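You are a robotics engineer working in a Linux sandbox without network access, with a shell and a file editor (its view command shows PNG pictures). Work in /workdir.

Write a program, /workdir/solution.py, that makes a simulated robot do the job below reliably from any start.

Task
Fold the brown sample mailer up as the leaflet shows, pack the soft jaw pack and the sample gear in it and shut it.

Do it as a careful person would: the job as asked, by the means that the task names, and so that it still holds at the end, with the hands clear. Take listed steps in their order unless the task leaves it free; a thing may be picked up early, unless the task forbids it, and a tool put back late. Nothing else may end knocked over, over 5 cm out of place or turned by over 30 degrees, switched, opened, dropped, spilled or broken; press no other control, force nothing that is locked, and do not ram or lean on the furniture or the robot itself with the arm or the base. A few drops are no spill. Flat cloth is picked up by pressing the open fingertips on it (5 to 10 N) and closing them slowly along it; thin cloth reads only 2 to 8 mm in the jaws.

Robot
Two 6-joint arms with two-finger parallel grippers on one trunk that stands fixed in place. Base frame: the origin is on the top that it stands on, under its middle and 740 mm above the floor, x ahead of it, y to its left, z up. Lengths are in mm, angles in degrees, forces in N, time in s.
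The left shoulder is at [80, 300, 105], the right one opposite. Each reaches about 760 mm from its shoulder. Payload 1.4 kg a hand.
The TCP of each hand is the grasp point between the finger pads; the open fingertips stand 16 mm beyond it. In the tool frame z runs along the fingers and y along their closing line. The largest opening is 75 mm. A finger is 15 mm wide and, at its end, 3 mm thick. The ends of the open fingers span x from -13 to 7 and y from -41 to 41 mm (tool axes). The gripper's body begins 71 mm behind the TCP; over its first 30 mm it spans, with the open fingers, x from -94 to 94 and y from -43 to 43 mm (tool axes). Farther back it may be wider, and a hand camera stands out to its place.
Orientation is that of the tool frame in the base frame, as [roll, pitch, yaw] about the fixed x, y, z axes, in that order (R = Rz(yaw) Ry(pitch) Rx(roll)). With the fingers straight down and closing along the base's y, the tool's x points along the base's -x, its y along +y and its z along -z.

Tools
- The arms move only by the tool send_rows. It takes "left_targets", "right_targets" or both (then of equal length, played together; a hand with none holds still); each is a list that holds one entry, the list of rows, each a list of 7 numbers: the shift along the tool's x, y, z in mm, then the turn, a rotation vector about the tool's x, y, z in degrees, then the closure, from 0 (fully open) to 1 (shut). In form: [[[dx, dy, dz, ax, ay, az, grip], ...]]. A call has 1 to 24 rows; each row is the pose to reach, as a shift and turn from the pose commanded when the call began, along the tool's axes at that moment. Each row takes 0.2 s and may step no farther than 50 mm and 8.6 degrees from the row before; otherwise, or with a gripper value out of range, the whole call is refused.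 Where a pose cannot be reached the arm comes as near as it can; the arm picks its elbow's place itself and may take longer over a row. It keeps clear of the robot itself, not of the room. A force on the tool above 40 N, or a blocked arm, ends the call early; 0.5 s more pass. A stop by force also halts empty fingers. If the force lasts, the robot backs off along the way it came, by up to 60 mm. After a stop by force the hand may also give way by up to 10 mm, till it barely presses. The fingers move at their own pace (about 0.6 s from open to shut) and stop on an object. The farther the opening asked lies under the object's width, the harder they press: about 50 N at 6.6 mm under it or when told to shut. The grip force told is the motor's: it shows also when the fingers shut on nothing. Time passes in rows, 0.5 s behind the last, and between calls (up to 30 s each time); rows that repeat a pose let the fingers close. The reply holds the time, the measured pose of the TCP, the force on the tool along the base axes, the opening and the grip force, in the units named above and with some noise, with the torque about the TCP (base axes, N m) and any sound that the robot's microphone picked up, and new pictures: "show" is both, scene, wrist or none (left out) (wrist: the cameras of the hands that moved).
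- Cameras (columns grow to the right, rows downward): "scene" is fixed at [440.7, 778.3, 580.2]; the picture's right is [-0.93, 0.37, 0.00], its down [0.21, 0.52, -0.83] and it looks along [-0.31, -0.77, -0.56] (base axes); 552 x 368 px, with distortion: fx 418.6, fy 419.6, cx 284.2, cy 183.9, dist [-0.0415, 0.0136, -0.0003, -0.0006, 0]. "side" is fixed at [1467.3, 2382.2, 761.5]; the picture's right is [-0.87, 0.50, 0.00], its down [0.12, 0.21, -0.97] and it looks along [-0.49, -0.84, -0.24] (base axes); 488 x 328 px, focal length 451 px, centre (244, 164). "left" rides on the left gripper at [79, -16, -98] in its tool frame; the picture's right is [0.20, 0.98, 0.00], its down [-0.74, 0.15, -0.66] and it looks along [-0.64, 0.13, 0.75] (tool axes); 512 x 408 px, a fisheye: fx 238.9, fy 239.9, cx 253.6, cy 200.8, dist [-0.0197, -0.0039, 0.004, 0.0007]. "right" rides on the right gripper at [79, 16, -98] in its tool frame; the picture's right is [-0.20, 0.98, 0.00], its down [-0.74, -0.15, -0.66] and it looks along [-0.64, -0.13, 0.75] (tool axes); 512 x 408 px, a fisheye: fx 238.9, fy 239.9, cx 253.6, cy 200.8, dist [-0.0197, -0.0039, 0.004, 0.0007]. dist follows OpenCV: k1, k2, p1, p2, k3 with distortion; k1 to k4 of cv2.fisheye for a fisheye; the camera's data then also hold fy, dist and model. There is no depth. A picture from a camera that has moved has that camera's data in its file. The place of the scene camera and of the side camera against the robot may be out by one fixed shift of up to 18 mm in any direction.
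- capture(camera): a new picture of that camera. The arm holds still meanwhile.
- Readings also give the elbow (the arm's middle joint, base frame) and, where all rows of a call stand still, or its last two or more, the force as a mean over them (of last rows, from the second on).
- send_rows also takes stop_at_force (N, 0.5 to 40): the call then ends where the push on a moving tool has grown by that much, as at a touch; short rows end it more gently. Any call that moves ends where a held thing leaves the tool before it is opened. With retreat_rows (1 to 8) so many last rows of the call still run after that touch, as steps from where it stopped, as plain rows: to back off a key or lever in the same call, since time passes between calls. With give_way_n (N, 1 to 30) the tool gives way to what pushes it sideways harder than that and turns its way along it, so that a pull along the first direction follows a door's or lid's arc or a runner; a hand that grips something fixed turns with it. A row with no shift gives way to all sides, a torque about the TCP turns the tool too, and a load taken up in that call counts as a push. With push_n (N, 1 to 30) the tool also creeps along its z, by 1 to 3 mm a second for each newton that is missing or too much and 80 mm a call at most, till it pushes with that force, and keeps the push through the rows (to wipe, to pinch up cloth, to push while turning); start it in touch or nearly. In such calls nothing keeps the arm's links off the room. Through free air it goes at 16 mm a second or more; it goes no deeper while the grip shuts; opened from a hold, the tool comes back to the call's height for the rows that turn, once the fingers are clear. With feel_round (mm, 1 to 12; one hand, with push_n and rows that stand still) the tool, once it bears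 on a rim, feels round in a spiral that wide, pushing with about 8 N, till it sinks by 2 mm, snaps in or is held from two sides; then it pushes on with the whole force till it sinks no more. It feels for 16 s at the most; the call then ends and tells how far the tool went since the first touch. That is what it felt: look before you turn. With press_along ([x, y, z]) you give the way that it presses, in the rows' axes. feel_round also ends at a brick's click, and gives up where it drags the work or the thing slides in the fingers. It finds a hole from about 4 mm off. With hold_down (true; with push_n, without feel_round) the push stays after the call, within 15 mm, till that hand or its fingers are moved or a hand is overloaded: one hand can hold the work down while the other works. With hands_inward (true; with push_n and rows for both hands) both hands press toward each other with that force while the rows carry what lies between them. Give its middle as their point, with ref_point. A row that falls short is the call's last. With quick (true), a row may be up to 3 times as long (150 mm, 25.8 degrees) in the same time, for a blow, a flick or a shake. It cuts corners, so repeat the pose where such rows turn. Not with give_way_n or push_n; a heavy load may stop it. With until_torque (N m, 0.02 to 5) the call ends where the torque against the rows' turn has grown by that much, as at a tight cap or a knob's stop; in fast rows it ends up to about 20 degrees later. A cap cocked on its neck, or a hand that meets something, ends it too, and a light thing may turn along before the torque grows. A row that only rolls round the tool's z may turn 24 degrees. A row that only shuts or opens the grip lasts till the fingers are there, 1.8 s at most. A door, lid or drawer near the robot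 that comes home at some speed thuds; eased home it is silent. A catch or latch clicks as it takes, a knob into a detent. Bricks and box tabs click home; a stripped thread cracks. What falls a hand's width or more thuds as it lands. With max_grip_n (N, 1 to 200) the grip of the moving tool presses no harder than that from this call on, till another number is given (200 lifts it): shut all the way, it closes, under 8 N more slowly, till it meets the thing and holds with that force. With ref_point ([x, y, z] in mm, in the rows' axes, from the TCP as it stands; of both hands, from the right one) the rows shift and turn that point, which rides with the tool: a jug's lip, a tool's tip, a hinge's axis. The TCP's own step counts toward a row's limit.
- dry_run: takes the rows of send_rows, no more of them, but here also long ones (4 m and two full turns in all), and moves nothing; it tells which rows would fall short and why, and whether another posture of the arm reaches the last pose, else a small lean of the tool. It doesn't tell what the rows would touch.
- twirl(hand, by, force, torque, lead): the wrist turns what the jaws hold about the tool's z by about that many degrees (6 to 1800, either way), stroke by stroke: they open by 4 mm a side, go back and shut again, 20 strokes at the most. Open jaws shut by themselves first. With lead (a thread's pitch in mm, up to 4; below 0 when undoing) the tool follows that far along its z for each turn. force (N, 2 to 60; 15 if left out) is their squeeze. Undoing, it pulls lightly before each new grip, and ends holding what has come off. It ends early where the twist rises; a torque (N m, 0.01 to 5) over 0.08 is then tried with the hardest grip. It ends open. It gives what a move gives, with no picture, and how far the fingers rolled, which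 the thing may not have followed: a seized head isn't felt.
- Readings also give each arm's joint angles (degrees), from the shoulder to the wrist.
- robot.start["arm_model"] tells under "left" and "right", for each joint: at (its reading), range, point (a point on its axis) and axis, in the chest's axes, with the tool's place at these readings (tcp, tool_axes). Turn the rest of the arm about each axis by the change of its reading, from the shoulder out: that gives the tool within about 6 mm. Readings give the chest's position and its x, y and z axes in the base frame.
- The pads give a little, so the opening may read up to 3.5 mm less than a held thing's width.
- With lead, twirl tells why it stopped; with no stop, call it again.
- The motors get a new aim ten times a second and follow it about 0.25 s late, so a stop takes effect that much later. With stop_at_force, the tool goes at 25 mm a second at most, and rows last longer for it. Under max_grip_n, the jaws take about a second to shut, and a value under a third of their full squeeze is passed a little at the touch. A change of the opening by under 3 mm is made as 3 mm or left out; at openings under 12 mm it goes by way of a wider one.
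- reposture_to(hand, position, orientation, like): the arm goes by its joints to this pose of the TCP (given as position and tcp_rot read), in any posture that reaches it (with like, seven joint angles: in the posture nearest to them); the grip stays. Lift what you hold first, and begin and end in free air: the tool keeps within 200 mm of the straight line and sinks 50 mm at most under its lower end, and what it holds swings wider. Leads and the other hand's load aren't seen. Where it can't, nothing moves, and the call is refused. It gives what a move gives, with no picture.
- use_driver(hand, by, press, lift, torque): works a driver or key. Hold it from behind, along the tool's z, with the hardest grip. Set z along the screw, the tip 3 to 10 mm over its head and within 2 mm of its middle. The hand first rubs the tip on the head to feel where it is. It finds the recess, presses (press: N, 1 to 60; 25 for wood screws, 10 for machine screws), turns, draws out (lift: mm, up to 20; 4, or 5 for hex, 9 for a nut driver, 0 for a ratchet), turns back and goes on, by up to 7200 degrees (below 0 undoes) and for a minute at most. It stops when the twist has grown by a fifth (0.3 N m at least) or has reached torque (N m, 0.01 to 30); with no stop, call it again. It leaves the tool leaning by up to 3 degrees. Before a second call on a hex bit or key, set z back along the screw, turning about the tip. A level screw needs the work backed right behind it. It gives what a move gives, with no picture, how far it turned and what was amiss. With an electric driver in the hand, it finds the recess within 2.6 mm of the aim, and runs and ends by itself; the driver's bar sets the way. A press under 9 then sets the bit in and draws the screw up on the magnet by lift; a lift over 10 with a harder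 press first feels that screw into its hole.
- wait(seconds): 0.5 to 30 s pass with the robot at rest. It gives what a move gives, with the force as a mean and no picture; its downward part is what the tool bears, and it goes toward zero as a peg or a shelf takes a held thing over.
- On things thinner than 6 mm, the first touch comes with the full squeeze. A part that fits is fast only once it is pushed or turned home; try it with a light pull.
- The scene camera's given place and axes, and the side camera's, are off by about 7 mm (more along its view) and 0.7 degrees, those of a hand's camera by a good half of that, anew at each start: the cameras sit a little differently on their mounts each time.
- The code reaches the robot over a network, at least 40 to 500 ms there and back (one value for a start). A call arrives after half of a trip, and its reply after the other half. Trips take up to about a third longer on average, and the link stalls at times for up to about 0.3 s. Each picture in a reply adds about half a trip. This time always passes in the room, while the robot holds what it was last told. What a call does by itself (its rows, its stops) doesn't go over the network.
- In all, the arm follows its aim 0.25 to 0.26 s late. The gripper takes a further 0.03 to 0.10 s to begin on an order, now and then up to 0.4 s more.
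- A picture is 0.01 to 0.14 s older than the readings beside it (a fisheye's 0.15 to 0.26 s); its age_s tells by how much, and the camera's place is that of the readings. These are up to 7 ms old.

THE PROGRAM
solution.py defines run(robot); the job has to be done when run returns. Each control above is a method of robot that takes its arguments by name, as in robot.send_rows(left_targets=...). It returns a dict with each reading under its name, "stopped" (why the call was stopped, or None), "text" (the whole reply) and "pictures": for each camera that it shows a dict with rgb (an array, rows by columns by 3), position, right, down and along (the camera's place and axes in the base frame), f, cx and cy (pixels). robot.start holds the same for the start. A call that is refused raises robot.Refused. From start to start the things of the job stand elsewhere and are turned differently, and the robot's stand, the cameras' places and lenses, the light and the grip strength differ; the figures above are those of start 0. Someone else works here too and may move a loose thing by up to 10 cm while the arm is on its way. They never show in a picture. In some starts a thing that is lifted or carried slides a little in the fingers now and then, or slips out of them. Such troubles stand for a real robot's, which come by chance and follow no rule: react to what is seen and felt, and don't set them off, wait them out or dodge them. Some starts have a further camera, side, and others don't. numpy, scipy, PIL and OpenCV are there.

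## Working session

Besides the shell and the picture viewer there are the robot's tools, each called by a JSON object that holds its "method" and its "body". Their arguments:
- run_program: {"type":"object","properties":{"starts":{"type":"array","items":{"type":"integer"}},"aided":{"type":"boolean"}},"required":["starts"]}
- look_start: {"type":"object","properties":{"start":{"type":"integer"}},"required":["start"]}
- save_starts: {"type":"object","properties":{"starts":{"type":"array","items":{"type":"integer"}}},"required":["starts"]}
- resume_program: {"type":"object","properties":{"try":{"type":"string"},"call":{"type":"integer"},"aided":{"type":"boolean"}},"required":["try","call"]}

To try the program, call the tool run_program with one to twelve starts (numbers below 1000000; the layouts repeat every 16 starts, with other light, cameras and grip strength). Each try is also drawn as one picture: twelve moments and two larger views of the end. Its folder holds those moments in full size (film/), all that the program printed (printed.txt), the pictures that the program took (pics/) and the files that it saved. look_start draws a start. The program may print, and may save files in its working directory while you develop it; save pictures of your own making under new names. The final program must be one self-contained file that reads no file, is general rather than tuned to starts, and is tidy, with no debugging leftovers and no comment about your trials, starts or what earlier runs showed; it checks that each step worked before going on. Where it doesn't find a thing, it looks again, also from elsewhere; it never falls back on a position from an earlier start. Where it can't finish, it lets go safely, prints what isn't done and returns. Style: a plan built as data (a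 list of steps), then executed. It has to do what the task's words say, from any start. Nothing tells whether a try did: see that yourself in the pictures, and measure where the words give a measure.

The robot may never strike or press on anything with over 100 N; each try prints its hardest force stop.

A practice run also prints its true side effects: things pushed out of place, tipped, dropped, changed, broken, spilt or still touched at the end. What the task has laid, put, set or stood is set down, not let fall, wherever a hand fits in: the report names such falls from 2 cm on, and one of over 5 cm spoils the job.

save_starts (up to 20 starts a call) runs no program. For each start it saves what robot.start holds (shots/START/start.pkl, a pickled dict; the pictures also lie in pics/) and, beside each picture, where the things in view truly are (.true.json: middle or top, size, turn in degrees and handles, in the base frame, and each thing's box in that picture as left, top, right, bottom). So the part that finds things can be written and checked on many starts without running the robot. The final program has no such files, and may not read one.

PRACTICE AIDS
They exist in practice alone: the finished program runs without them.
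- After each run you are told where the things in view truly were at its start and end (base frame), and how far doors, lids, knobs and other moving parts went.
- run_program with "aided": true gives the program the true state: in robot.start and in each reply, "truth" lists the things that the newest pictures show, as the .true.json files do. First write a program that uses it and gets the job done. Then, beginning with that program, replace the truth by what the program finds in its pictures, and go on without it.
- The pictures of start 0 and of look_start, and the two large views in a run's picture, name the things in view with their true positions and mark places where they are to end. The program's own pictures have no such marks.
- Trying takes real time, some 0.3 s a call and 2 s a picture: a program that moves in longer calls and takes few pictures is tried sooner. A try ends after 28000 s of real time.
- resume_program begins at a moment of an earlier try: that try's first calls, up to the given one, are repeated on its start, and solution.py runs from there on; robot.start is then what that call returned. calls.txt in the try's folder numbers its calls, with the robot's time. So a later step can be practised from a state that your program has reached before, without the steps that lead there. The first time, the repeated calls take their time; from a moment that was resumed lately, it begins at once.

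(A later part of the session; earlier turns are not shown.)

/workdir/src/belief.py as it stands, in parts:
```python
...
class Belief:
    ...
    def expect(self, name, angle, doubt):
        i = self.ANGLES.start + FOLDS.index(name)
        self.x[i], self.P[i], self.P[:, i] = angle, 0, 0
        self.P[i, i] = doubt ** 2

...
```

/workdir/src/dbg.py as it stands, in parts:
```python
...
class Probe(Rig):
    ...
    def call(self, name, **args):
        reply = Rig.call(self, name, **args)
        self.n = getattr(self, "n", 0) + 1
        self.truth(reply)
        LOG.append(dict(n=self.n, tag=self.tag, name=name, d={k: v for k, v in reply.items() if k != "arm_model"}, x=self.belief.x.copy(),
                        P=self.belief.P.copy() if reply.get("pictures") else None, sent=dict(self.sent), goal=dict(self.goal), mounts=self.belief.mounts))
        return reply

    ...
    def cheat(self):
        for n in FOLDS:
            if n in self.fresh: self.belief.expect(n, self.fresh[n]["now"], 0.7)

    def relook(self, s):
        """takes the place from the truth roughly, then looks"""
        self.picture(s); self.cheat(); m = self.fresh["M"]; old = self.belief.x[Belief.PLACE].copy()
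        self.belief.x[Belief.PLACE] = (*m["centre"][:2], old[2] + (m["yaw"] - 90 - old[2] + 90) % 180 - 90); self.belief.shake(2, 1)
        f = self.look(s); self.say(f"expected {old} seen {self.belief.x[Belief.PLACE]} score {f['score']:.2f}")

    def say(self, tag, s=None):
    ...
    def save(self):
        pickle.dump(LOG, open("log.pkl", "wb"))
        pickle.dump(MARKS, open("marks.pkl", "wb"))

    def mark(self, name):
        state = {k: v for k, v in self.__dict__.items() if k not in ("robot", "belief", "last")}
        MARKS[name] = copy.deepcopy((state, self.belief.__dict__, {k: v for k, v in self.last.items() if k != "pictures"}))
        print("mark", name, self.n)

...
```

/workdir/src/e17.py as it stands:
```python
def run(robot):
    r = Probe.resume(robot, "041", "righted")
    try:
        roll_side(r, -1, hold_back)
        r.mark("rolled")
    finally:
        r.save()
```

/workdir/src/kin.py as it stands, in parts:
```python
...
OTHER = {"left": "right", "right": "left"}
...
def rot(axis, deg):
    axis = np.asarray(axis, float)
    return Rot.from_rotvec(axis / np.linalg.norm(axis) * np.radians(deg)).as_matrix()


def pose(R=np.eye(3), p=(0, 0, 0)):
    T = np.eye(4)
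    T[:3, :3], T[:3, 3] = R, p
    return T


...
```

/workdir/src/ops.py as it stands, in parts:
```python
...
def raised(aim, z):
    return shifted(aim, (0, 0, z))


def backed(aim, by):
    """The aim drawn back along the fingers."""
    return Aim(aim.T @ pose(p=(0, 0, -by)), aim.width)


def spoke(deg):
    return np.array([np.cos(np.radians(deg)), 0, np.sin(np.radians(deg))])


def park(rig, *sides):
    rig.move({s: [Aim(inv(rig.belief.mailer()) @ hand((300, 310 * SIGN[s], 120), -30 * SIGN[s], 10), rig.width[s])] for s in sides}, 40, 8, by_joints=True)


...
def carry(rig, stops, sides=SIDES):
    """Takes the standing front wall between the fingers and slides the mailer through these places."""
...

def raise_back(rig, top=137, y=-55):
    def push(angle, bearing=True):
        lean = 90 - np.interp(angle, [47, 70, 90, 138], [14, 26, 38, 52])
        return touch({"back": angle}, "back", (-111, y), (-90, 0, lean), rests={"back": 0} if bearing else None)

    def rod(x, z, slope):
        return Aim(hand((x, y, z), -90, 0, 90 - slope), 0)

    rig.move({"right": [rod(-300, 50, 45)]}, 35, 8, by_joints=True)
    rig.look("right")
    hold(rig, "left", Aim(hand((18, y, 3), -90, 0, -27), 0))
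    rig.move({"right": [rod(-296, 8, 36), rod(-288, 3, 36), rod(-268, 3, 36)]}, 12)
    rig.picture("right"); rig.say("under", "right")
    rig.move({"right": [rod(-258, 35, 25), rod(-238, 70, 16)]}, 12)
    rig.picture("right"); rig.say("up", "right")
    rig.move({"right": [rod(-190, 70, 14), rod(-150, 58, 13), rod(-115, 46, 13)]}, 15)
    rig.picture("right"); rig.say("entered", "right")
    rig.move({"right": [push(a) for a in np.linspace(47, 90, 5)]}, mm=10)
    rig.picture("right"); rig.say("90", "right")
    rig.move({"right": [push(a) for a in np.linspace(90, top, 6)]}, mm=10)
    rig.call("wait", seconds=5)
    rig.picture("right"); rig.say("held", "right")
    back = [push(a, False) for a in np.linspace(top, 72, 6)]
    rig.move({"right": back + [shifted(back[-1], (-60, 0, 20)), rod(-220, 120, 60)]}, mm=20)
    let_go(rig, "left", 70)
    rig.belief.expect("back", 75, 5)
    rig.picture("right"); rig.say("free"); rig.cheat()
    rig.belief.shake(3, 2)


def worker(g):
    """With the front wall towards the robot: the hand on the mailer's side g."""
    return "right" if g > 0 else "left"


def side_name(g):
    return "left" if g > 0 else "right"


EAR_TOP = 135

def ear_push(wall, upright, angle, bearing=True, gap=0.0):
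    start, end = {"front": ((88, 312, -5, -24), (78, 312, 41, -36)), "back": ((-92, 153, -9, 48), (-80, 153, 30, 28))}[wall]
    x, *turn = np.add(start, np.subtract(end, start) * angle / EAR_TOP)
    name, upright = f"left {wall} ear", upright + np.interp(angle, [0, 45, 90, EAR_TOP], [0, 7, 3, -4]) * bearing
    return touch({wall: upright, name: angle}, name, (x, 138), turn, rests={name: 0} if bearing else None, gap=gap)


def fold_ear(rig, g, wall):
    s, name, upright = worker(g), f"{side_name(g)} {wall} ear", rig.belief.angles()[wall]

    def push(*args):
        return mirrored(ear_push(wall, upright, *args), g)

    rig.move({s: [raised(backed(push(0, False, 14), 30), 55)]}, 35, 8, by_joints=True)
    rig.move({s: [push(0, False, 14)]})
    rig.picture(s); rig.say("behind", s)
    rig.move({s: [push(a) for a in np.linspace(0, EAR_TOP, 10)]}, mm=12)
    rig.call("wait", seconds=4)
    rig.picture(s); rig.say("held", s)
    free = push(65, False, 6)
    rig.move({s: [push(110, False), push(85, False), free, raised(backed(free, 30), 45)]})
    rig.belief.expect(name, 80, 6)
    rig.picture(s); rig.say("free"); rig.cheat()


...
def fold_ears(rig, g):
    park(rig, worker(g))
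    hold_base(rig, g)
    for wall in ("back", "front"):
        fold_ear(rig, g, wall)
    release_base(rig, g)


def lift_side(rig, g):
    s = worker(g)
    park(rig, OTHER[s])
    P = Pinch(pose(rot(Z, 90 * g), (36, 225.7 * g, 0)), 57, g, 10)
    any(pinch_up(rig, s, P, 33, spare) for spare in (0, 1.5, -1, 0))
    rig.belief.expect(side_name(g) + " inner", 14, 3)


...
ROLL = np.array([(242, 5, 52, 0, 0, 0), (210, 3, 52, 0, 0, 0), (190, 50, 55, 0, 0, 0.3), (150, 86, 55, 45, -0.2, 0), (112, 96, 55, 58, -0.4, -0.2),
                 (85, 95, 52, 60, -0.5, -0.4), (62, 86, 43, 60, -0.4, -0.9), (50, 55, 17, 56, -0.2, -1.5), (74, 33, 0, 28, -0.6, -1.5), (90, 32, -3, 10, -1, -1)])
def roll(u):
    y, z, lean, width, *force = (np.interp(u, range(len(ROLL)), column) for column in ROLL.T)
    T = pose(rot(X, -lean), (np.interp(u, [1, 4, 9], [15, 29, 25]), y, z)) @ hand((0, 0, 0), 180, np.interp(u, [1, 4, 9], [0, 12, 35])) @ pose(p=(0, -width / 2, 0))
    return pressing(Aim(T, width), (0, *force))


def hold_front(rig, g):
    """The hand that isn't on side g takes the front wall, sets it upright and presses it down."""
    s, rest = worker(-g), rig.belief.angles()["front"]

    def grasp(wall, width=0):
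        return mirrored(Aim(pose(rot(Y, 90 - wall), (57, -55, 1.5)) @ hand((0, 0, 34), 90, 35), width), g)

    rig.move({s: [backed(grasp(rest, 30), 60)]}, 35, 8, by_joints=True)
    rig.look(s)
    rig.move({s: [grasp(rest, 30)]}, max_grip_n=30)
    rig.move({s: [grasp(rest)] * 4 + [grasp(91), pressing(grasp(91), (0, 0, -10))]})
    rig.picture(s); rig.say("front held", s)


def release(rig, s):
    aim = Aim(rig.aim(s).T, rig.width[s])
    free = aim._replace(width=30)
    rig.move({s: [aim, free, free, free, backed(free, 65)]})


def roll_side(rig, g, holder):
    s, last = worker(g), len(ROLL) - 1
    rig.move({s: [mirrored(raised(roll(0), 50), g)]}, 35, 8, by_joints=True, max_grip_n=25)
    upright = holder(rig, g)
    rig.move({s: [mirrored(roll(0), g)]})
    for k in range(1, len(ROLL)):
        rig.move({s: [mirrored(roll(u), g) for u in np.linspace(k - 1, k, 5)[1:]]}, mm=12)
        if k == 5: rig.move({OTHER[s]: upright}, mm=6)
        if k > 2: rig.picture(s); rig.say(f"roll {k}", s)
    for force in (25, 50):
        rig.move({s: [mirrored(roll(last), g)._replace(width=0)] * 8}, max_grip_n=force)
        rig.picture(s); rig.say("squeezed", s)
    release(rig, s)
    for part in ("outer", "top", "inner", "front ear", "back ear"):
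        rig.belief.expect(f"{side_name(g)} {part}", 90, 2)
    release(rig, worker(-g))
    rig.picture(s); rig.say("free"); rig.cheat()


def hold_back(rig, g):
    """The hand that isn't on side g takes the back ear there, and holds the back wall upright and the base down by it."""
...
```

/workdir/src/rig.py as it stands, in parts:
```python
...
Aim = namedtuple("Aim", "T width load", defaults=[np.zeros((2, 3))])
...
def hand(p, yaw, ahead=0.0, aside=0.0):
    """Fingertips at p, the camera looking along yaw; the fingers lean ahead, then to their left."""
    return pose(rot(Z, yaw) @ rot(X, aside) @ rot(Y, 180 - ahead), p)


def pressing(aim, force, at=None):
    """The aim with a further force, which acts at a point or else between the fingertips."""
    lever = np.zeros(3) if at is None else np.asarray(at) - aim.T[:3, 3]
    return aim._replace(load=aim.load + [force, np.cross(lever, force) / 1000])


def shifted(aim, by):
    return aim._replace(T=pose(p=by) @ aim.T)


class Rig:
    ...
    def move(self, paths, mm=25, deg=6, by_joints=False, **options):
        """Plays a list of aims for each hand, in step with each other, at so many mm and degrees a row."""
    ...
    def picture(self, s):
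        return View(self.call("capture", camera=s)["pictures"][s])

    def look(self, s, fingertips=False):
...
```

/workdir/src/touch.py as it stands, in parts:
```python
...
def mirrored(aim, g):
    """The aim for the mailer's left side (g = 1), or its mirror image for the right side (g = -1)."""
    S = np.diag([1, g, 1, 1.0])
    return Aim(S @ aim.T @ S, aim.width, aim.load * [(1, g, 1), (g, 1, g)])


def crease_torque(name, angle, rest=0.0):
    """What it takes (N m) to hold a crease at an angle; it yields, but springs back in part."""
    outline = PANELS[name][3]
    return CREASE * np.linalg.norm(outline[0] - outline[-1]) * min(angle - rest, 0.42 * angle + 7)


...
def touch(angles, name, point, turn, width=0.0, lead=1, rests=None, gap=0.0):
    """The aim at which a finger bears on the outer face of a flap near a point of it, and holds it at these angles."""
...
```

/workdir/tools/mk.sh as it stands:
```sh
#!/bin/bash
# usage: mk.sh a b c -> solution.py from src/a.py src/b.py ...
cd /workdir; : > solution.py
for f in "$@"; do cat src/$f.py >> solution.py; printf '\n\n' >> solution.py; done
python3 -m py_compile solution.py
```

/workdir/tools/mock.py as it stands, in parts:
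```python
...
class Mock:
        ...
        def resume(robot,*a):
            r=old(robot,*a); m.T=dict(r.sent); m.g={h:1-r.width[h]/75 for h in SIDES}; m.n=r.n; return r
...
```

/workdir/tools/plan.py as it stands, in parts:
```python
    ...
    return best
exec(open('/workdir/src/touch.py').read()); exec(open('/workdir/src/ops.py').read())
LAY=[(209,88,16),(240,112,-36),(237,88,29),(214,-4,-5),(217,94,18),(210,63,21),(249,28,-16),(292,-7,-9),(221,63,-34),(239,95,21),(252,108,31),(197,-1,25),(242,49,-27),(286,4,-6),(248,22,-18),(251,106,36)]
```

```bash
cd /workdir; cat runs/035_start4/printed.txt; cat src/e9.py src/e10.py src/e14.py src/e15.py; python3 tools/show.py 35 2 1.0 $(grep capture runs/035_start4/calls.txt | awk '$1>70{print $1}' | tail -4)
```

```text
58 124s pinch 51.0/8.3 51.0/8.4: M[256.0, 112.0, 2.0] -269.0 t0 tuck=14
60 124s expected [258.3 108.3  91. ] seen [259.1 110.8  90.9] score 0.96: M[256.0, 112.0, 2.0] -269.0 t0 tuck=14
mark pinched 60
68 147s under: r tip[-269.1  -54.2    2.4] err[-1.1  0.8 -0.6] w0.0 gf39.4 F[-2.3 -0.4  0.2] Q[-1 -3  0] M[256.0, 112.0, 2.0] -269.0 t0 front=70 tuck=15
70 150s up: r tip[-239.8  -56.2   66. ] err[-1.8 -1.2 -4. ] w0.0 gf38.6 F[-1.  -1.  -0.9] Q[-2  0 -1] M[256.0, 112.0, 2.0] -269.0 t0 front=70 back=11 lid=9 tuck=18
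72 153s entered: r tip[-121.4  -53.4   35.3] err[ -6.4   1.6 -10.7] w0.0 gf38.6 F[-4.8  0.7 -1. ] Q[-2  1  3] M[256.0, 113.0, 2.0] -269.0 t0 front=70 back=22 lid=30 tuck=15
74 157s 90: r tip[-58.1 -55.3  62.5] err[ 1.9 -0.3  7. ] w0.0 gf39.2 F[-3.6 -0.3  0.7] Q[-2  0 -1] M[256.0, 114.0, 2.0] -269.0 t0 front=70 back=86 lid=18 tuck=15
77 166s held: r tip[-14.3 -55.1  49.3] err[ 4.4 -0.1  9.7] w0.0 gf38.3 F[-3.2  0.2  4.7] Q[ 0 -3  5] M[256.0, 114.0, 2.0] -269.0 t0 front=70 back=131 lid=-6 tuck=13 rw=-3
80 174s free: M[256.0, 114.0, 2.0] -269.0 t0 front=70 back=74 lid=4 tuck=13 rw=-1
82 174s expected [258.8 111.3  91. ] seen [256. 114.  91.] score 0.29: M[256.0, 114.0, 2.0] -269.0 t0 front=70 back=74 lid=4 tuck=13 rw=-1
mark back 82
def run(robot):
    r = Probe(robot)
    try:
        r.begin(); r.calibrate()
        r.mark("cal")
        s = lift_front(r)
        s = raise_front(r); r.relook(s)
        r.mark("front")
        s = carry(r, [(285, 35, r.belief.x[38]), (285, 35, 90), (260, 100, 90)]); r.relook(s)
        r.mark("p1")
        pinch_up(r, "left", pose(rot(Z, 180), (-57, -102, 0)), 58.5, 1, 56, spare=5, seconds=4)
        r.relook("left")
        r.mark("pinched")
        if r.belief.angles()["back"] < 20: return
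        raise_back(r); r.relook("left")
        r.mark("back")
    finally:
        r.save()
def run(robot):
    r = Probe.resume(robot, "021", "p1")
    try:
        r.move({"left": [raised(r.aim("left"), 25)]})
        if not any(pinch_up(r, "left", Pinch(pose(rot(Z, 180), (-283, 45, 0)), 57.5, -1), 32, spare) for spare in (0, 1.5, -1, 0)): return
        r.relook("left")
        r.mark("pinched")
        r.move({"left": [Aim(hand((18, -55, 100), -90, 0, -10), 0)]}, by_joints=True)
        raise_back(r); r.relook("right")
        r.mark("back")
    finally:
        r.save()
def run(robot):
    r = Probe.resume(robot, "035", "back")
    try:
        r.move({"right": [shifted(r.aim("right"), (-60, 0, 30))]})
        s = carry(r, [(285, 40, 92), (285, 30, 140)], ["left"]); r.relook(s)
        r.move({s: [raised(r.aim(s), 30)]})
        s = carry(r, [(285, 0, 180)], ["left"]); r.relook(s)
        r.mark("p2")
        for g in (1, -1):
            fold_ears(r, g)
            r.mark(f"ears{g}")
    finally:
        r.save()
def run(robot):
    r = Probe.resume(robot, "036", "p2")
    try:
        for g in (-1, 1):
            lift_side(r, g); r.relook(worker(g))
        r.mark("lifted")
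        for g in (1, -1):
            fold_ears(r, g)
        r.mark("ears")
        roll_side(r, -1)
        r.mark("rolled")
    finally:
        r.save()
```

View /workdir/pics/m.png

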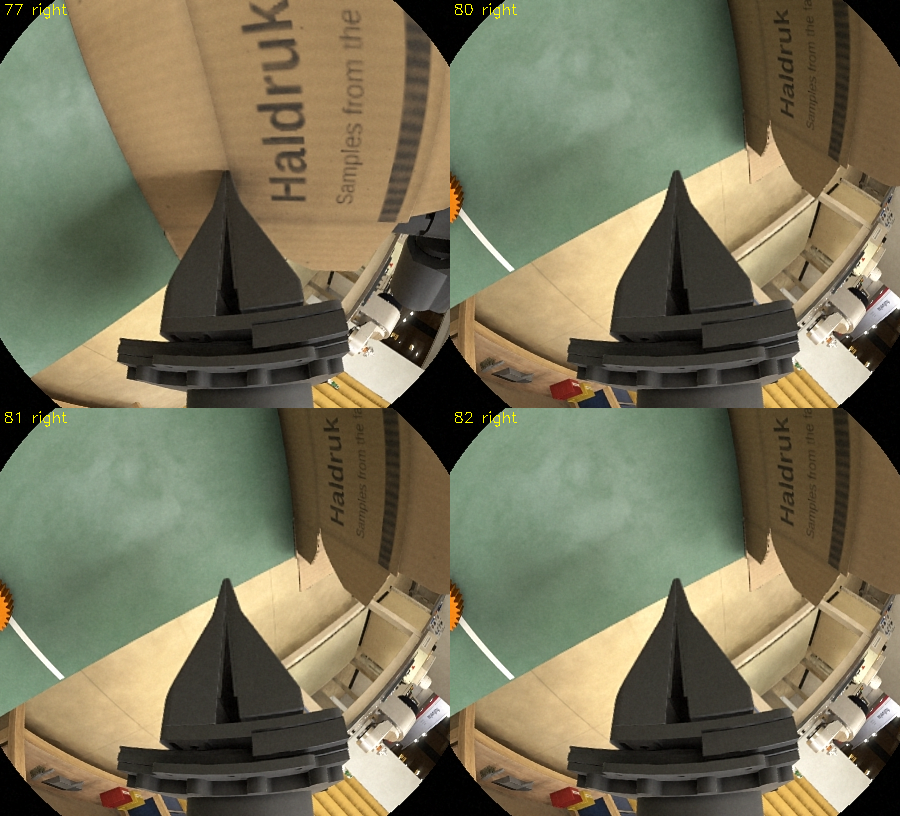

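```bash
cd /workdir && python3 - <<'E'
s=open('src/ops.py').read()
s=s.replace('''def raise_back(rig, top=137, y=-55):
    def push(angle, bearing=True):
        lean = 90 - np.interp(angle, [47, 70, 90, 138], [14, 26, 38, 52])
        return touch({"back": angle}, "back", (-111, y), (-90, 0, lean), rests={"back": 0} if bearing else None)
''','''def raise_back(rig, top=145, y=-55):
    def push(angle, bearing=True):
        lean = 90 - np.interp(angle, [47, 70, 90, 138], [14, 26, 38, 52])
        aim = touch({"back": angle}, "back", (np.interp(angle, [47, 90], [-111, -106]), y), (-90, 0, lean), rests={"back": 0} if bearing else None)
        return pressing(aim, spoke(-62) * np.interp(angle, [130, top], [0, 15]) * bearing)
''')
s=s.replace('''[push(a) for a in np.linspace(90, top, 6)]}, mm=10)
    rig.call("wait", seconds=5)''','''[push(a) for a in (*np.linspace(90, 130, 5), top)]}, mm=10)
    rig.picture("right"); rig.say("squashed", "right")
    rig.call("wait", seconds=5)''')
s=s.replace('''    rig.picture("right"); rig.say("under", "right")
''','').replace('''    rig.picture("right"); rig.say("up", "right")
''','').replace('rig.belief.expect("back", 75, 5)','rig.belief.expect("back", 85, 5)')
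open('src/ops.py','w').write(s)
open('src/e17.py','w').write('''def run(robot):
    r = Probe.resume(robot, "035", "pinched")
    try:
        r.move({"left": [Aim(hand((18, -55, 100), -90, 0, -10), 0)]}, by_joints=True)
        raise_back(r); r.relook("right")
        r.mark("back")
    finally:
        r.save()
''')
E
tools/mk.sh kin cam model track belief rig touch dbg ops e17; OMP_NUM_THREADS=1 python3 tools/mock.py 4
```

```text
mock done 81 calls 37 scall 66 raise_back>hold:769  {'l:plate/card': 1}
call 68 run>raise_back:886  {'r:q5': 6}
call 69 run>raise_back:887  {'r:q5': 5}
call 78 raise_back>let_go:774  {'l:plate/card': 1}
```

{"method": "resume_program", "body": {"try": "035_start4", "call": 60, "aided": true}}

```text
start 4: the program ran to its end; ended at 177 s after 21 calls; force stops 0; side effects: none; picture: runs/043_start4/film.png
truly, at the start (base frame, mm): brown sample mailer middle [217.0, 94.0, 2.0], turned 108.0 degrees; soft jaw pack middle [228.0, 372.0, 10.0], turned 27.0 degrees; brown sample mailer inside top [213.0, 93.0, 3.0], turned 108.0 degrees; sample gear middle [283.0, -300.0, 9.0], turned 20.0 degrees; thumb nut middle [315.0, -388.0, 7.0], turned 90.0 degrees; brown sample mailer right front ear middle [260.0, 235.0, 2.0], turned to -0.0 degrees (shut 90.0, open 0.0); thumb nut middle [250.0, -388.0, 7.0], turned 90.0 degrees; brown sample mailer front wall middle [299.0, 122.0, 2.0], turned to 0.0 degrees (shut 90.0, open 0.0); saddle clamp middle [255.0, -468.0, 8.0], turned 97.0 degrees; brown sample mailer right outer wall middle [176.0, 216.0, 2.0], turned to 0.0 degrees (shut 90.0, open 0.0); brown sample mailer right wall top middle [166.0, 248.0, 2.0], turned to -0.0 degrees (shut 90.0, open 0.0);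 ribbed hand grip middle [165.0, -379.0, 24.0], turned 90.0 degrees; brown sample mailer left inner wall middle [279.0, -92.0, 2.0], turned to 0.0 degrees (shut 90.0, open 0.0); brown sample mailer right inner wall middle [155.0, 280.0, 2.0], turned to 0.0 degrees (shut 90.0, open 0.0); knob holder middle [165.0, -378.0, 4.0], turned 90.0 degrees; brown sample mailer left wall top middle [269.0, -60.0, 2.0], turned to 0.0 degrees (shut 90.0, open 0.0)
truly, at the end (base frame, mm): brown sample mailer middle [256.0, 114.0, 2.0], turned -179.0 degrees; soft jaw pack middle [228.0, 372.0, 10.0], turned 27.0 degrees; sample gear middle [283.0, -300.0, 9.0], turned 20.0 degrees; brown sample mailer front wall middle [255.0, 181.0, 30.0], turned to 70.2 degrees (shut 90.0, open 0.0); brown sample mailer left front ear middle [375.0, 183.0, 29.0], turned to -0.1 degrees (shut 90.0, open 0.0); brown sample mailer back wall middle [258.0, 53.0, 32.0], turned to 81.8 degrees (shut 90.0, open 0.0); brown sample mailer left outer wall middle [385.0, 117.0, 2.0], turned to 0.0 degrees (shut 90.0, open 0.0); brown sample mailer left back ear middle [377.0, 52.0, 30.0], turned to -8.4 degrees (shut 90.0, open 0.0); brown sample mailer lid middle [258.0, 30.0, 114.0], turned to -11.6 degrees (shut 90.0, open 0.0); brown sample mailer left lid wing middle [368.0, 32.0, 114.0], turned to -1.1 degrees (shut 90.0, open 0.0); brown sample mailer left wall top middle [419.0, 118.0, 2.0], turned to 0.0 degrees (shut 90.0, open 0.0); brown sample mailer tuck flap middle [259.0, 8.0, 192.0], turned to 12.7 degrees (shut 90.0, open 0.0); brown sample mailer left inner wall middle [453.0, 118.0, 2.0], turned to 0.0 degrees (shut 90.0, open 0.0); brown sample mailer right front ear middle [135.0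, 178.0, 29.0], turned to -0.1 degrees (shut 90.0, open 0.0); brown sample mailer right lid wing middle [149.0, 28.0, 114.0], turned to 0.4 degrees (shut 90.0, open 0.0); brown sample mailer right back ear middle [138.0, 47.0, 30.0], turned to -8.4 degrees (shut 90.0, open 0.0)
truly, parts that move: brown sample mailer right front ear turns from 90 (shut) to 0 (open) degrees: -0 at the start, -0.1 to -0 on the way, -0.1 at the end; brown sample mailer front wall turns from 90 (shut) to 0 (open) degrees: 0 at the start, 0 to 78.5 on the way, 70.2 at the end; brown sample mailer right outer wall turns from 90 (shut) to 0 (open) degrees: 0 at the start, 0 to 0.1 on the way, 0.1 at the end; brown sample mailer right wall top turns from 90 (shut) to 0 (open) degrees: -0 at the start, -0 to -0 on the way, -0 at the end; brown sample mailer left inner wall turns from 90 (shut) to 0 (open) degrees: 0 at the start, 0 to 0 on the way, 0 at the end; brown sample mailer right inner wall turns from 90 (shut) to 0 (open) degrees: 0 at the start, 0 to 0 on the way, -0 at the end; brown sample mailer left wall top turns from 90 (shut) to 0 (open) degrees: 0 at the start, 0 to 0 on the way, 0 at the end; brown sample mailer back wall turns from 90 (shut) to 0 (open) degrees: 0 at the start, 0 to 144.2 on the way, 81.8 at the end
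70 entered: r(-123,-55,43) e(-8,0,-3) w0.0/38 F(-7,-2,-0) M(256, 113, 91, 0) front=70 back=31 lid=6 tuck=15
72 90: r(-56,-55,62) e(4,-0,12) w0.0/39 F(-3,1,2) M(256, 114, 91, 0) back=87 lid=2
74 squashed: r(-7,-54,39) e(10,1,8) w0.0/39 F(-8,2,17) back=142 lid=-24 tuck=13 lbe=-14 rbe=-14 rw=-6
76 held: r(-5,-54,36) e(12,1,5) w0.0/39 F(-6,1,14) back=144 lid=-28 lbe=-22 rbe=-22
79 free: back=82 lid=-12 rbe=-8 rw=-1
81 expected [258.9 111.1  91. ] seen [258.5 113.6  91.9] score 0.43: 
mark back 81
```

```bash
cd /workdir && python3 - <<'E'
s=open('src/ops.py').read()
a=s.index('def hold_front'); 
s=s[:a]+'''def hold_front(rig, g):
    """The hand that isn't on side g takes the front wall and presses it down; gives the aims that set it upright."""
    s, rest = worker(-g), rig.belief.angles()["front"]

    def grasp(wall, width=0, down=0):
        aim = Aim(pose(rot(Y, 90 - wall), (57, -55, 1.5)) @ hand((0, 0, 34), 90, 35), width)
        return mirrored(pressing(aim, (0, 0, -down), (57, -45, 0)), g)

    rig.move({s: [backed(grasp(rest, 30), 60)]}, 35, 8, by_joints=True)
    rig.look(s)
    rig.move({s: [grasp(rest, 30)]}, max_grip_n=40)
    rig.move({s: [grasp(rest)] * 4 + [grasp(82), grasp(82, 0, 12)]})
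    rig.picture(s); rig.say("front held", s)
    return [grasp(91, 0, 12)]


def release(rig, s):
    aim = Aim(rig.aim(s).T, rig.width[s])
    free = aim._replace(width=30)
    rig.move({s: [aim, free, free, free, backed(free, 65)]})


def roll_side(rig, g):
    s, last = worker(g), len(ROLL) - 1
    rig.move({s: [mirrored(raised(roll(0), 50), g)]}, 35, 8, by_joints=True, max_grip_n=25)
    upright = hold_front(rig, g)
    rig.move({s: [mirrored(roll(0), g)]})
    for k in range(1, len(ROLL)):
        rig.move({s: [mirrored(roll(u), g) for u in np.linspace(k - 1, k, 5)[1:]]}, mm=12)
        if k == 5: rig.move({OTHER[s]: upright}, mm=6)
        if k > 4: rig.picture(s); rig.say(f"roll {k}", s)
    for force in (25, 50):
        rig.move({s: [mirrored(roll(last), g)._replace(width=0)] * 8}, max_grip_n=force)
        rig.picture(s); rig.say("squeezed", s)
    release(rig, s)
    for part in ("outer", "top", "inner", "front ear", "back ear"):
        rig.belief.expect(f"{side_name(g)} {part}", 90, 2)
    release(rig, worker(-g))
    rig.picture(s); rig.say("free"); rig.cheat()


def right_back(rig, g):
    """Takes the back ear on side g, and sets the back wall upright by it."""
    s, angles = worker(g), rig.belief.angles()
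    rest, ear = angles["back"], angles[f"{side_name(g)} back ear"]

    def grasp(wall, width=0, down=0):
        T = pose(rot(Y, wall - 90), (-57, 95, 1.5)) @ pose(rot(Z, -ear)) @ hand((0, 42, 28), 270, 45)
        return mirrored(pressing(Aim(T, width), (0, 0, -down)), g)

    rig.move({s: [raised(grasp(rest, 30), 60)]}, 35, 8, by_joints=True)
    rig.look(s)
    rig.move({s: [grasp(rest, 30)]}, max_grip_n=30)
    rig.move({s: [grasp(rest)] * 4 + [grasp(rest / 2 + 45, 0, 2), grasp(91, 0, 5), grasp(91, 0, 5), grasp(86, 0, 1)]}, mm=6)
    rig.belief.expect("back", 85, 2)
    rig.picture(s); rig.say("back held", s)
    release(rig, s)
    rig.picture(s); rig.say("free"); rig.cheat()
'''
s=s.replace('''    rig.move({s: [raised(backed(push(0, False, 14), 30), 55)]}, 35, 8, by_joints=True)
    rig.move({s: [push(0, False, 14)]})
    rig.picture(s); rig.say("behind", s)
    rig.move({s: [push(a) for a in np.linspace(0, EAR_TOP, 10)]}, mm=12)
    rig.call("wait", seconds=4)
    rig.picture(s); rig.say("held", s)
''','''    behind = push(0, False, 12 - 0.75 * rig.belief.angles()[name])
    rig.move({s: [raised(backed(behind, 30), 55)]}, 35, 8, by_joints=True)
    rig.move({s: [behind]})
    rig.move({s: [push(a) for a in np.linspace(0, EAR_TOP, 10)]}, mm=12)
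    rig.call("wait", seconds=4)
''')
open('src/ops.py','w').write(s)
open('src/e17.py','w').write('''def run(robot):
    r = Probe.resume(robot, "043", "back")
    try:
        r.move({"right": [shifted(r.aim("right"), (-60, 0, 30))]})
        s = carry(r, [(285, 40, 92), (285, 30, 140)], ["left"]); r.relook(s)
        r.move({s: [raised(r.aim(s), 30)]})
        s = carry(r, [(285, 0, 180)], ["left"]); r.relook(s)
        r.mark("p2")
        for g in (-1, 1):
            lift_side(r, g); r.relook(worker(g))
        for g in (1, -1):
            fold_ears(r, g)
        r.mark("ears")
        park(r, "right")
        right_back(r, -1); r.relook("left")
        r.mark("righted")
        roll_side(r, -1)
        r.mark("rolled")
    finally:
        r.save()
''')
E
tools/mk.sh kin cam model track belief rig touch dbg ops e17; OMP_NUM_THREADS=1 python3 tools/mock.py 4
```

```text
mock done 203 calls 195 s
```

{"method": "resume_program", "body": {"try": "043_start4", "call": 81, "aided": true}}

```text
start 4: the program ran to its end; ended at 461 s after 122 calls; force stops 0; side effects: none; picture: runs/044_start4/film.png
truly, at the start (base frame, mm): brown sample mailer middle [217.0, 94.0, 2.0], turned 108.0 degrees; soft jaw pack middle [228.0, 372.0, 10.0], turned 27.0 degrees; brown sample mailer inside top [213.0, 93.0, 3.0], turned 108.0 degrees; sample gear middle [283.0, -300.0, 9.0], turned 20.0 degrees; thumb nut middle [315.0, -388.0, 7.0], turned 90.0 degrees; brown sample mailer right front ear middle [260.0, 235.0, 2.0], turned to -0.0 degrees (shut 90.0, open 0.0); thumb nut middle [250.0, -388.0, 7.0], turned 90.0 degrees; brown sample mailer front wall middle [299.0, 122.0, 2.0], turned to 0.0 degrees (shut 90.0, open 0.0); saddle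 clamp middle [255.0, -468.0, 8.0], turned 97.0 degrees; brown sample mailer right outer wall middle [176.0, 216.0, 2.0], turned to 0.0 degrees (shut 90.0, open 0.0); brown sample mailer right wall top middle [166.0, 248.0, 2.0], turned to -0.0 degrees (shut 90.0, open 0.0); ribbed hand grip middle [165.0, -379.0, 24.0], turned 90.0 degrees; brown sample mailer left inner wall middle [279.0, -92.0, 2.0], turned to 0.0 degrees (shut 90.0, open 0.0); brown sample mailer right inner wall middle [155.0, 280.0, 2.0], turned to 0.0 degrees (shut 90.0, open 0.0); knob holder middle [165.0, -378.0, 4.0], turned 90.0 degrees; brown sample mailer left wall top middle [269.0, -60.0, 2.0], turned to 0.0 degrees (shut 90.0, open 0.0)
truly, at the end (base frame, mm): brown sample mailer middle [280.0, 0.0, 2.0], turned -88.0 degrees; soft jaw pack middle [228.0, 372.0, 10.0], turned 27.0 degrees; brown sample mailer inside top [284.0, 0.0, 3.0], turned -88.0 degrees; sample gear middle [283.0, -300.0, 9.0], turned 20.0 degrees; brown sample mailer right front ear middle [245.0, -100.0, 35.0], turned to 80.8 degrees (shut 90.0, open 0.0); brown sample mailer left front ear middle [239.0, 96.0, 35.0], turned to 84.6 degrees (shut 90.0, open 0.0); brown sample mailer left inner wall middle [277.0, 109.0, 68.0], turned to 71.7 degrees (shut 90.0, open 0.0); brown sample mailer left wall top middle [276.0, 136.0, 53.0], turned to 33.3 degrees (shut 90.0, open 0.0); brown sample mailer left outer wall middle [276.0, 117.0, 26.0], turned to 51.5 degrees (shut 90.0, open 0.0); brown sample mailer right back ear middle [321.0, -99.0, 35.0], turned to 79.0 degrees (shut 90.0, open 0.0); brown sample mailer front wall middle [217.0, -2.0, 31.0], turned to 78.8 degrees (shut 90.0, open 0.0); brown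 sample mailer right outer wall middle [284.0, -129.0, 2.0], turned to 0.1 degrees (shut 90.0, open 0.0); brown sample mailer left back ear middle [315.0, 100.0, 35.0], turned to 80.3 degrees (shut 90.0, open 0.0); brown sample mailer right wall top middle [285.0, -163.0, 2.0], turned to -1.2 degrees (shut 90.0, open 0.0); brown sample mailer right lid wing middle [372.0, -107.0, 113.0], turned to 0.4 degrees (shut 90.0, open 0.0); brown sample mailer right inner wall middle [286.0, -196.0, 7.0], turned to 11.9 degrees (shut 90.0, open 0.0)
truly, parts that move: brown sample mailer right front ear turns from 90 (shut) to 0 (open) degrees: -0 at the start, -0.1 to 139.6 on the way, 80.8 at the end; brown sample mailer front wall turns from 90 (shut) to 0 (open) degrees: 0 at the start, 0 to 91.6 on the way, 78.8 at the end; brown sample mailer right outer wall turns from 90 (shut) to 0 (open) degrees: 0 at the start, -0.4 to 0.2 on the way, 0.1 at the end; brown sample mailer right wall top turns from 90 (shut) to 0 (open) degrees: -0 at the start, -1.3 to 1.5 on the way, -1.2 at the end; brown sample mailer left inner wall turns from 90 (shut) to 0 (open) degrees: 0 at the start, 0 to 122.6 on the way, 71.7 at the end; brown sample mailer right inner wall turns from 90 (shut) to 0 (open) degrees: 0 at the start, -0.1 to 31.5 on the way, 11.9 at the end; brown sample mailer left wall top turns from 90 (shut) to 0 (open) degrees: 0 at the start, -1.4 to 64.1 on the way, 33.3 at the end; brown sample mailer tuck flap turns from 90 (shut) to 0 (open) degrees: 13.7 at the start, 12.7 to 17.9 on the way, 12.8 at the end
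left [-1, 35]
86 gripped: l(56,-34,38) e(-1,1,0) w2.9/15 F(2,2,-1) 
90 expected [285.  30. 140.] seen [282.8  34.9 139.7] score 0.42: M(280, 35, 140, 0) front=78 back=78
left [1, 35]
96 gripped: l(57,35,38) e(0,0,0) w2.7/20 F(3,-2,0) 
100 expected [285.   0. 180.] seen [284.    0.7 180.1] score 0.54: M(280, 1, 180, 0) lbe=-8
mark p2 100
110 pinch 51.4/10.7 51.4/9.7: M(280, -1, 180, 0) ri=11
112 expected [284.9   0.8 180. ] seen [284.2  -0.4 180.2] score 0.77: 
122 pinch 52.6/7.1 51.6/10.1: M(281, 3, 180, 0) li=12
124 expected [284.7  -1.1 180.3] seen [283.8   1.3 180. ] score 0.77: 
135 free: M(282, 3, 180, 0) lbe=79
142 free: M(282, 2, 180, 0) front=69 lfe=81
155 free: M(283, 3, 180, 0) back=77 rbe=80
162 free: M(283, 4, 180, 0) front=67 rfe=85
mark ears 164
170 back held: l(-16,-103,30) e(1,-1,-3) w2.2/29 F(1,-2,-1) M(282, 2, 180, 0) back=85
172 free: M(283, 2, 180, 0) back=82
174 expected [285.9   1.5 179.7] seen [286.3  -0.4 180.4] score 0.44: 
mark righted 174
180 front held: r(63,62,29) e(1,7,-6) w2.4/34 F(0,-2,9) M(279, 1, 181, 0) front=82 back=80
188 roll 5: l(29,-104,71) e(1,-0,-1) w60.8/0 F(-0,-1,-0) front=91 back=78 ro=90 rt=8 ri=22 rfe=90 rbe=90
190 roll 6: l(27,-85,67) e(-1,-1,2) w60.8/0 F(-1,-2,1) rt=28 ri=34
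192 roll 7: l(25,-74,48) e(-2,3,1) w54.9/0 F(0,-1,1) rt=64 ri=41 rbe=96
194 roll 8: l(24,-83,38) e(-2,5,5) w32.2/2 F(2,-2,2) rt=58 ri=91 rbe=93
196 roll 9: l(23,-91,37) e(-2,4,5) w15.4/20 F(0,-0,4) rt=54 ri=114 rbe=91
198 squeezed: l(24,-94,36) e(-1,1,4) w8.8/25 F(-1,-3,2) back=81 rt=56 ri=122
200 squeezed: l(24,-94,36) e(-1,1,4) w8.2/56 F(0,-3,4) 
203 free: M(280, 0, 182, 0) front=79 ro=52 rt=33 ri=72 rfe=85 rbe=80
mark rolled 203
```

```bash
cd /workdir && sed -i 's/def raise_back(rig, top=145/def raise_back(rig, top=152/; s/np.interp(angle, \[130, top\], \[0, 15\])/np.interp(angle, [130, top], [0, 25])/; s/spoke(-62)/spoke(-66)/' src/ops.py && cat > src/e17.py <<'E'
def run(robot):
    r = Probe.resume(robot, "035", "pinched")
    try:
        r.move({"left": [Aim(hand((18, -55, 100), -90, 0, -10), 0)]}, by_joints=True)
        raise_back(r); r.relook("right")
        r.mark("back")
    finally:
        r.save()
E
tools/mk.sh kin cam model track belief rig touch dbg ops e17; OMP_NUM_THREADS=1 python3 tools/mock.py 4; python3 tools/show.py 44 3 1.3 192 194 200
```

```text
mock done 81 calls 38 scall 66 raise_back>hold:769  {'l:plate/card': 1}
call 68 run>raise_back:886  {'r:q5': 6}
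call 69 run>raise_back:887  {'r:q5': 5}
call 78 raise_back>let_go:774  {'l:plate/card': 1}
```

View /workdir/pics/m.png

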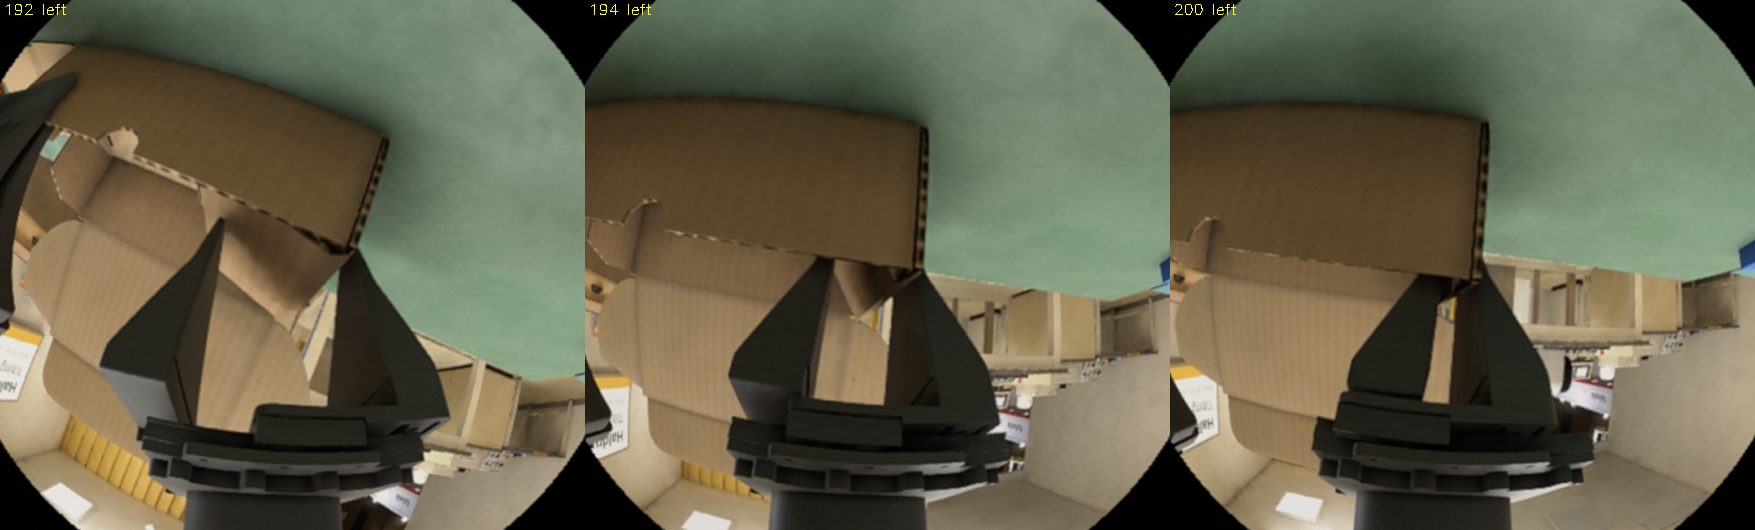

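{"method": "resume_program", "body": {"try": "035_start4", "call": 60, "aided": true}}

```text
start 4: the program ran to its end; ended at 177 s after 21 calls; force stops 0; side effects: none; picture: runs/045_start4/film.png
truly, at the start (base frame, mm): brown sample mailer middle [217.0, 94.0, 2.0], turned 108.0 degrees; soft jaw pack middle [228.0, 372.0, 10.0], turned 27.0 degrees; brown sample mailer inside top [213.0, 93.0, 3.0], turned 108.0 degrees; sample gear middle [283.0, -300.0, 9.0], turned 20.0 degrees; thumb nut middle [315.0, -388.0, 7.0], turned 90.0 degrees; brown sample mailer right front ear middle [260.0, 235.0, 2.0], turned to -0.0 degrees (shut 90.0, open 0.0); thumb nut middle [250.0, -388.0, 7.0], turned 90.0 degrees; brown sample mailer front wall middle [299.0, 122.0, 2.0], turned to 0.0 degrees (shut 90.0, open 0.0); saddle clamp middle [255.0, -468.0, 8.0], turned 97.0 degrees; brown sample mailer right outer wall middle [176.0, 216.0, 2.0], turned to 0.0 degrees (shut 90.0, open 0.0); brown sample mailer right wall top middle [166.0, 248.0, 2.0], turned to -0.0 degrees (shut 90.0, open 0.0); ribbed hand grip middle [165.0, -379.0, 24.0], turned 90.0 degrees; brown sample mailer left inner wall middle [279.0, -92.0, 2.0], turned to 0.0 degrees (shut 90.0, open 0.0); brown sample mailer right inner wall middle [155.0, 280.0, 2.0], turned to 0.0 degrees (shut 90.0, open 0.0); knob holder middle [165.0, -378.0, 4.0], turned 90.0 degrees; brown sample mailer left wall top middle [269.0, -60.0, 2.0], turned to 0.0 degrees (shut 90.0, open 0.0)
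truly, at the end (base frame, mm): brown sample mailer middle [256.0, 114.0, 2.0], turned -179.0 degrees; soft jaw pack middle [228.0, 372.0, 10.0], turned 27.0 degrees; brown sample mailer inside top [256.0, 110.0, 3.0], turned -179.0 degrees; sample gear middle [283.0, -300.0, 9.0], turned 20.0 degrees; brown sample mailer front wall middle [255.0, 181.0, 30.0], turned to 69.8 degrees (shut 90.0, open 0.0); brown sample mailer left front ear middle [375.0, 183.0, 29.0], turned to -0.1 degrees (shut 90.0, open 0.0); brown sample mailer back wall middle [257.0, 58.0, 32.0], turned to 90.0 degrees (shut 90.0, open 0.0); brown sample mailer left outer wall middle [385.0, 117.0, 2.0], turned to 0.1 degrees (shut 90.0, open 0.0); brown sample mailer lid middle [258.0, 35.0, 112.0], turned to -25.2 degrees (shut 90.0, open 0.0); brown sample mailer left lid wing middle [367.0, 36.0, 113.0], turned to -1.1 degrees (shut 90.0, open 0.0); brown sample mailer left back ear middle [372.0, 45.0, 31.0], turned to -37.1 degrees (shut 90.0, open 0.0); brown sample mailer left wall top middle [419.0, 118.0, 2.0], turned to 0.0 degrees (shut 90.0, open 0.0); brown sample mailer tuck flap middle [258.0, 6.0, 188.0], turned to 13.2 degrees (shut 90.0, open 0.0); brown sample mailer left inner wall middle [452.0, 118.0, 2.0], turned to 0.0 degrees (shut 90.0, open 0.0); brown sample mailer right front ear middle [135.0, 179.0, 29.0], turned to -0.1 degrees (shut 90.0, open 0.0); brown sample mailer right lid wing middle [148.0, 32.0, 113.0], turned to 0.4 degrees (shut 90.0, open 0.0)
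truly, parts that move: brown sample mailer right front ear turns from 90 (shut) to 0 (open) degrees: -0 at the start, -0.1 to -0 on the way, -0.1 at the end; brown sample mailer front wall turns from 90 (shut) to 0 (open) degrees: 0 at the start, 0 to 78.3 on the way, 69.8 at the end; brown sample mailer right outer wall turns from 90 (shut) to 0 (open) degrees: 0 at the start, 0 to 0.1 on the way, 0.1 at the end; brown sample mailer right wall top turns from 90 (shut) to 0 (open) degrees: -0 at the start, -0 to -0 on the way, -0 at the end; brown sample mailer left inner wall turns from 90 (shut) to 0 (open) degrees: 0 at the start, 0 to 0 on the way, 0 at the end; brown sample mailer right inner wall turns from 90 (shut) to 0 (open) degrees: 0 at the start, 0 to 0 on the way, 0 at the end; brown sample mailer left wall top turns from 90 (shut) to 0 (open) degrees: 0 at the start, 0 to 0 on the way, 0 at the end; brown sample mailer tuck flap turns from 90 (shut) to 0 (open) degrees: 13.7 at the start, 13.1 to 17.9 on the way, 13.2 at the end
70 entered: r(-124,-53,43) e(-9,2,-3) w0.0/39 F(-9,-0,1) M(256, 113, 91, 0) front=70 back=31 lid=6 tuck=15
72 90: r(-56,-55,62) e(4,-0,12) w0.0/39 F(-4,2,1) M(256, 115, 91, 0) back=87 lid=0
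74 squashed: r(-9,-55,30) e(6,0,4) w0.0/38 F(-11,2,24) back=148 lid=-34 tuck=13 lbe=-29 rbe=-29 rw=-6
76 held: r(-3,-55,21) e(12,-0,-5) w0.0/39 F(-5,2,18) back=159 lid=-51 lbe=-71 rbe=-67
79 free: M(256, 114, 91, 0) back=90 lid=-25 rbe=-37 rw=-1
81 expected [258.8 111.2  91. ] seen [256. 114.  91.] score 0.26: 
mark back 81
```

```bash
cd /workdir; python3 - <<'E'
s=open('src/ops.py').read()
s=s.replace('''    behind = push(0, False, 12 - 0.75 * rig.belief.angles()[name])''','''    rest = rig.belief.angles()[name]
    behind = push(rest, False, 13)''').replace("np.linspace(0, EAR_TOP, 10)","np.linspace(rest, EAR_TOP, 11)")
s=s.replace('''def ear_push(wall, upright, angle, bearing=True, gap=0.0):''','''def ear_push(wall, upright, rest, angle, bearing=True, gap=0.0):''').replace("ear_push(wall, upright, *args)","ear_push(wall, upright, rest, *args)").replace("rests={name: 0} if bearing else None, gap=gap)","rests={name: rest} if bearing else None, gap=gap)")
s=s.replace("* angle / EAR_TOP)","* max(angle, 0) / EAR_TOP)")
open('src/ops.py','w').write(s)
s=open('src/touch.py').read()
s=s.replace("min(angle - rest, 0.42 * angle + 7)","min(angle - rest, 0.42 * (angle - rest) + 7)")
open('src/touch.py','w').write(s)
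open('src/e17.py','w').write('''def run(robot):
    r = Probe.resume(robot, "045", "back")
    try:
        r.move({"right": [shifted(r.aim("right"), (-60, 0, 30))]})
        s = carry(r, [(285, 40, 92), (285, 30, 140)], ["left"]); r.relook(s)
        r.move({s: [raised(r.aim(s), 30)]})
        s = carry(r, [(285, 0, 180)], ["left"]); r.relook(s)
        r.mark("p2")
        for g in (-1, 1):
            lift_side(r, g); r.relook(worker(g))
        r.mark("lifted")
        for g in (1, -1):
            fold_ears(r, g)
        r.mark("ears")
        park(r, "right")
        right_back(r, -1); r.relook("left")
        r.mark("righted")
        roll_side(r, -1)
        r.mark("rolled")
    finally:
        r.save()
''')
E
tools/mk.sh kin cam model track belief rig touch dbg ops e17; OMP_NUM_THREADS=1 python3 tools/mock.py 4
```

```text
mock done 203 calls 195 scall 150 fold_ears>fold_ear:930 T {'l:fing/right wing': 6}
call 151 fold_ears>fold_ear:931  {'l:plate/card': 8}
call 152 fold_ears>fold_ear:932  {'l:plate/card': 7}
```

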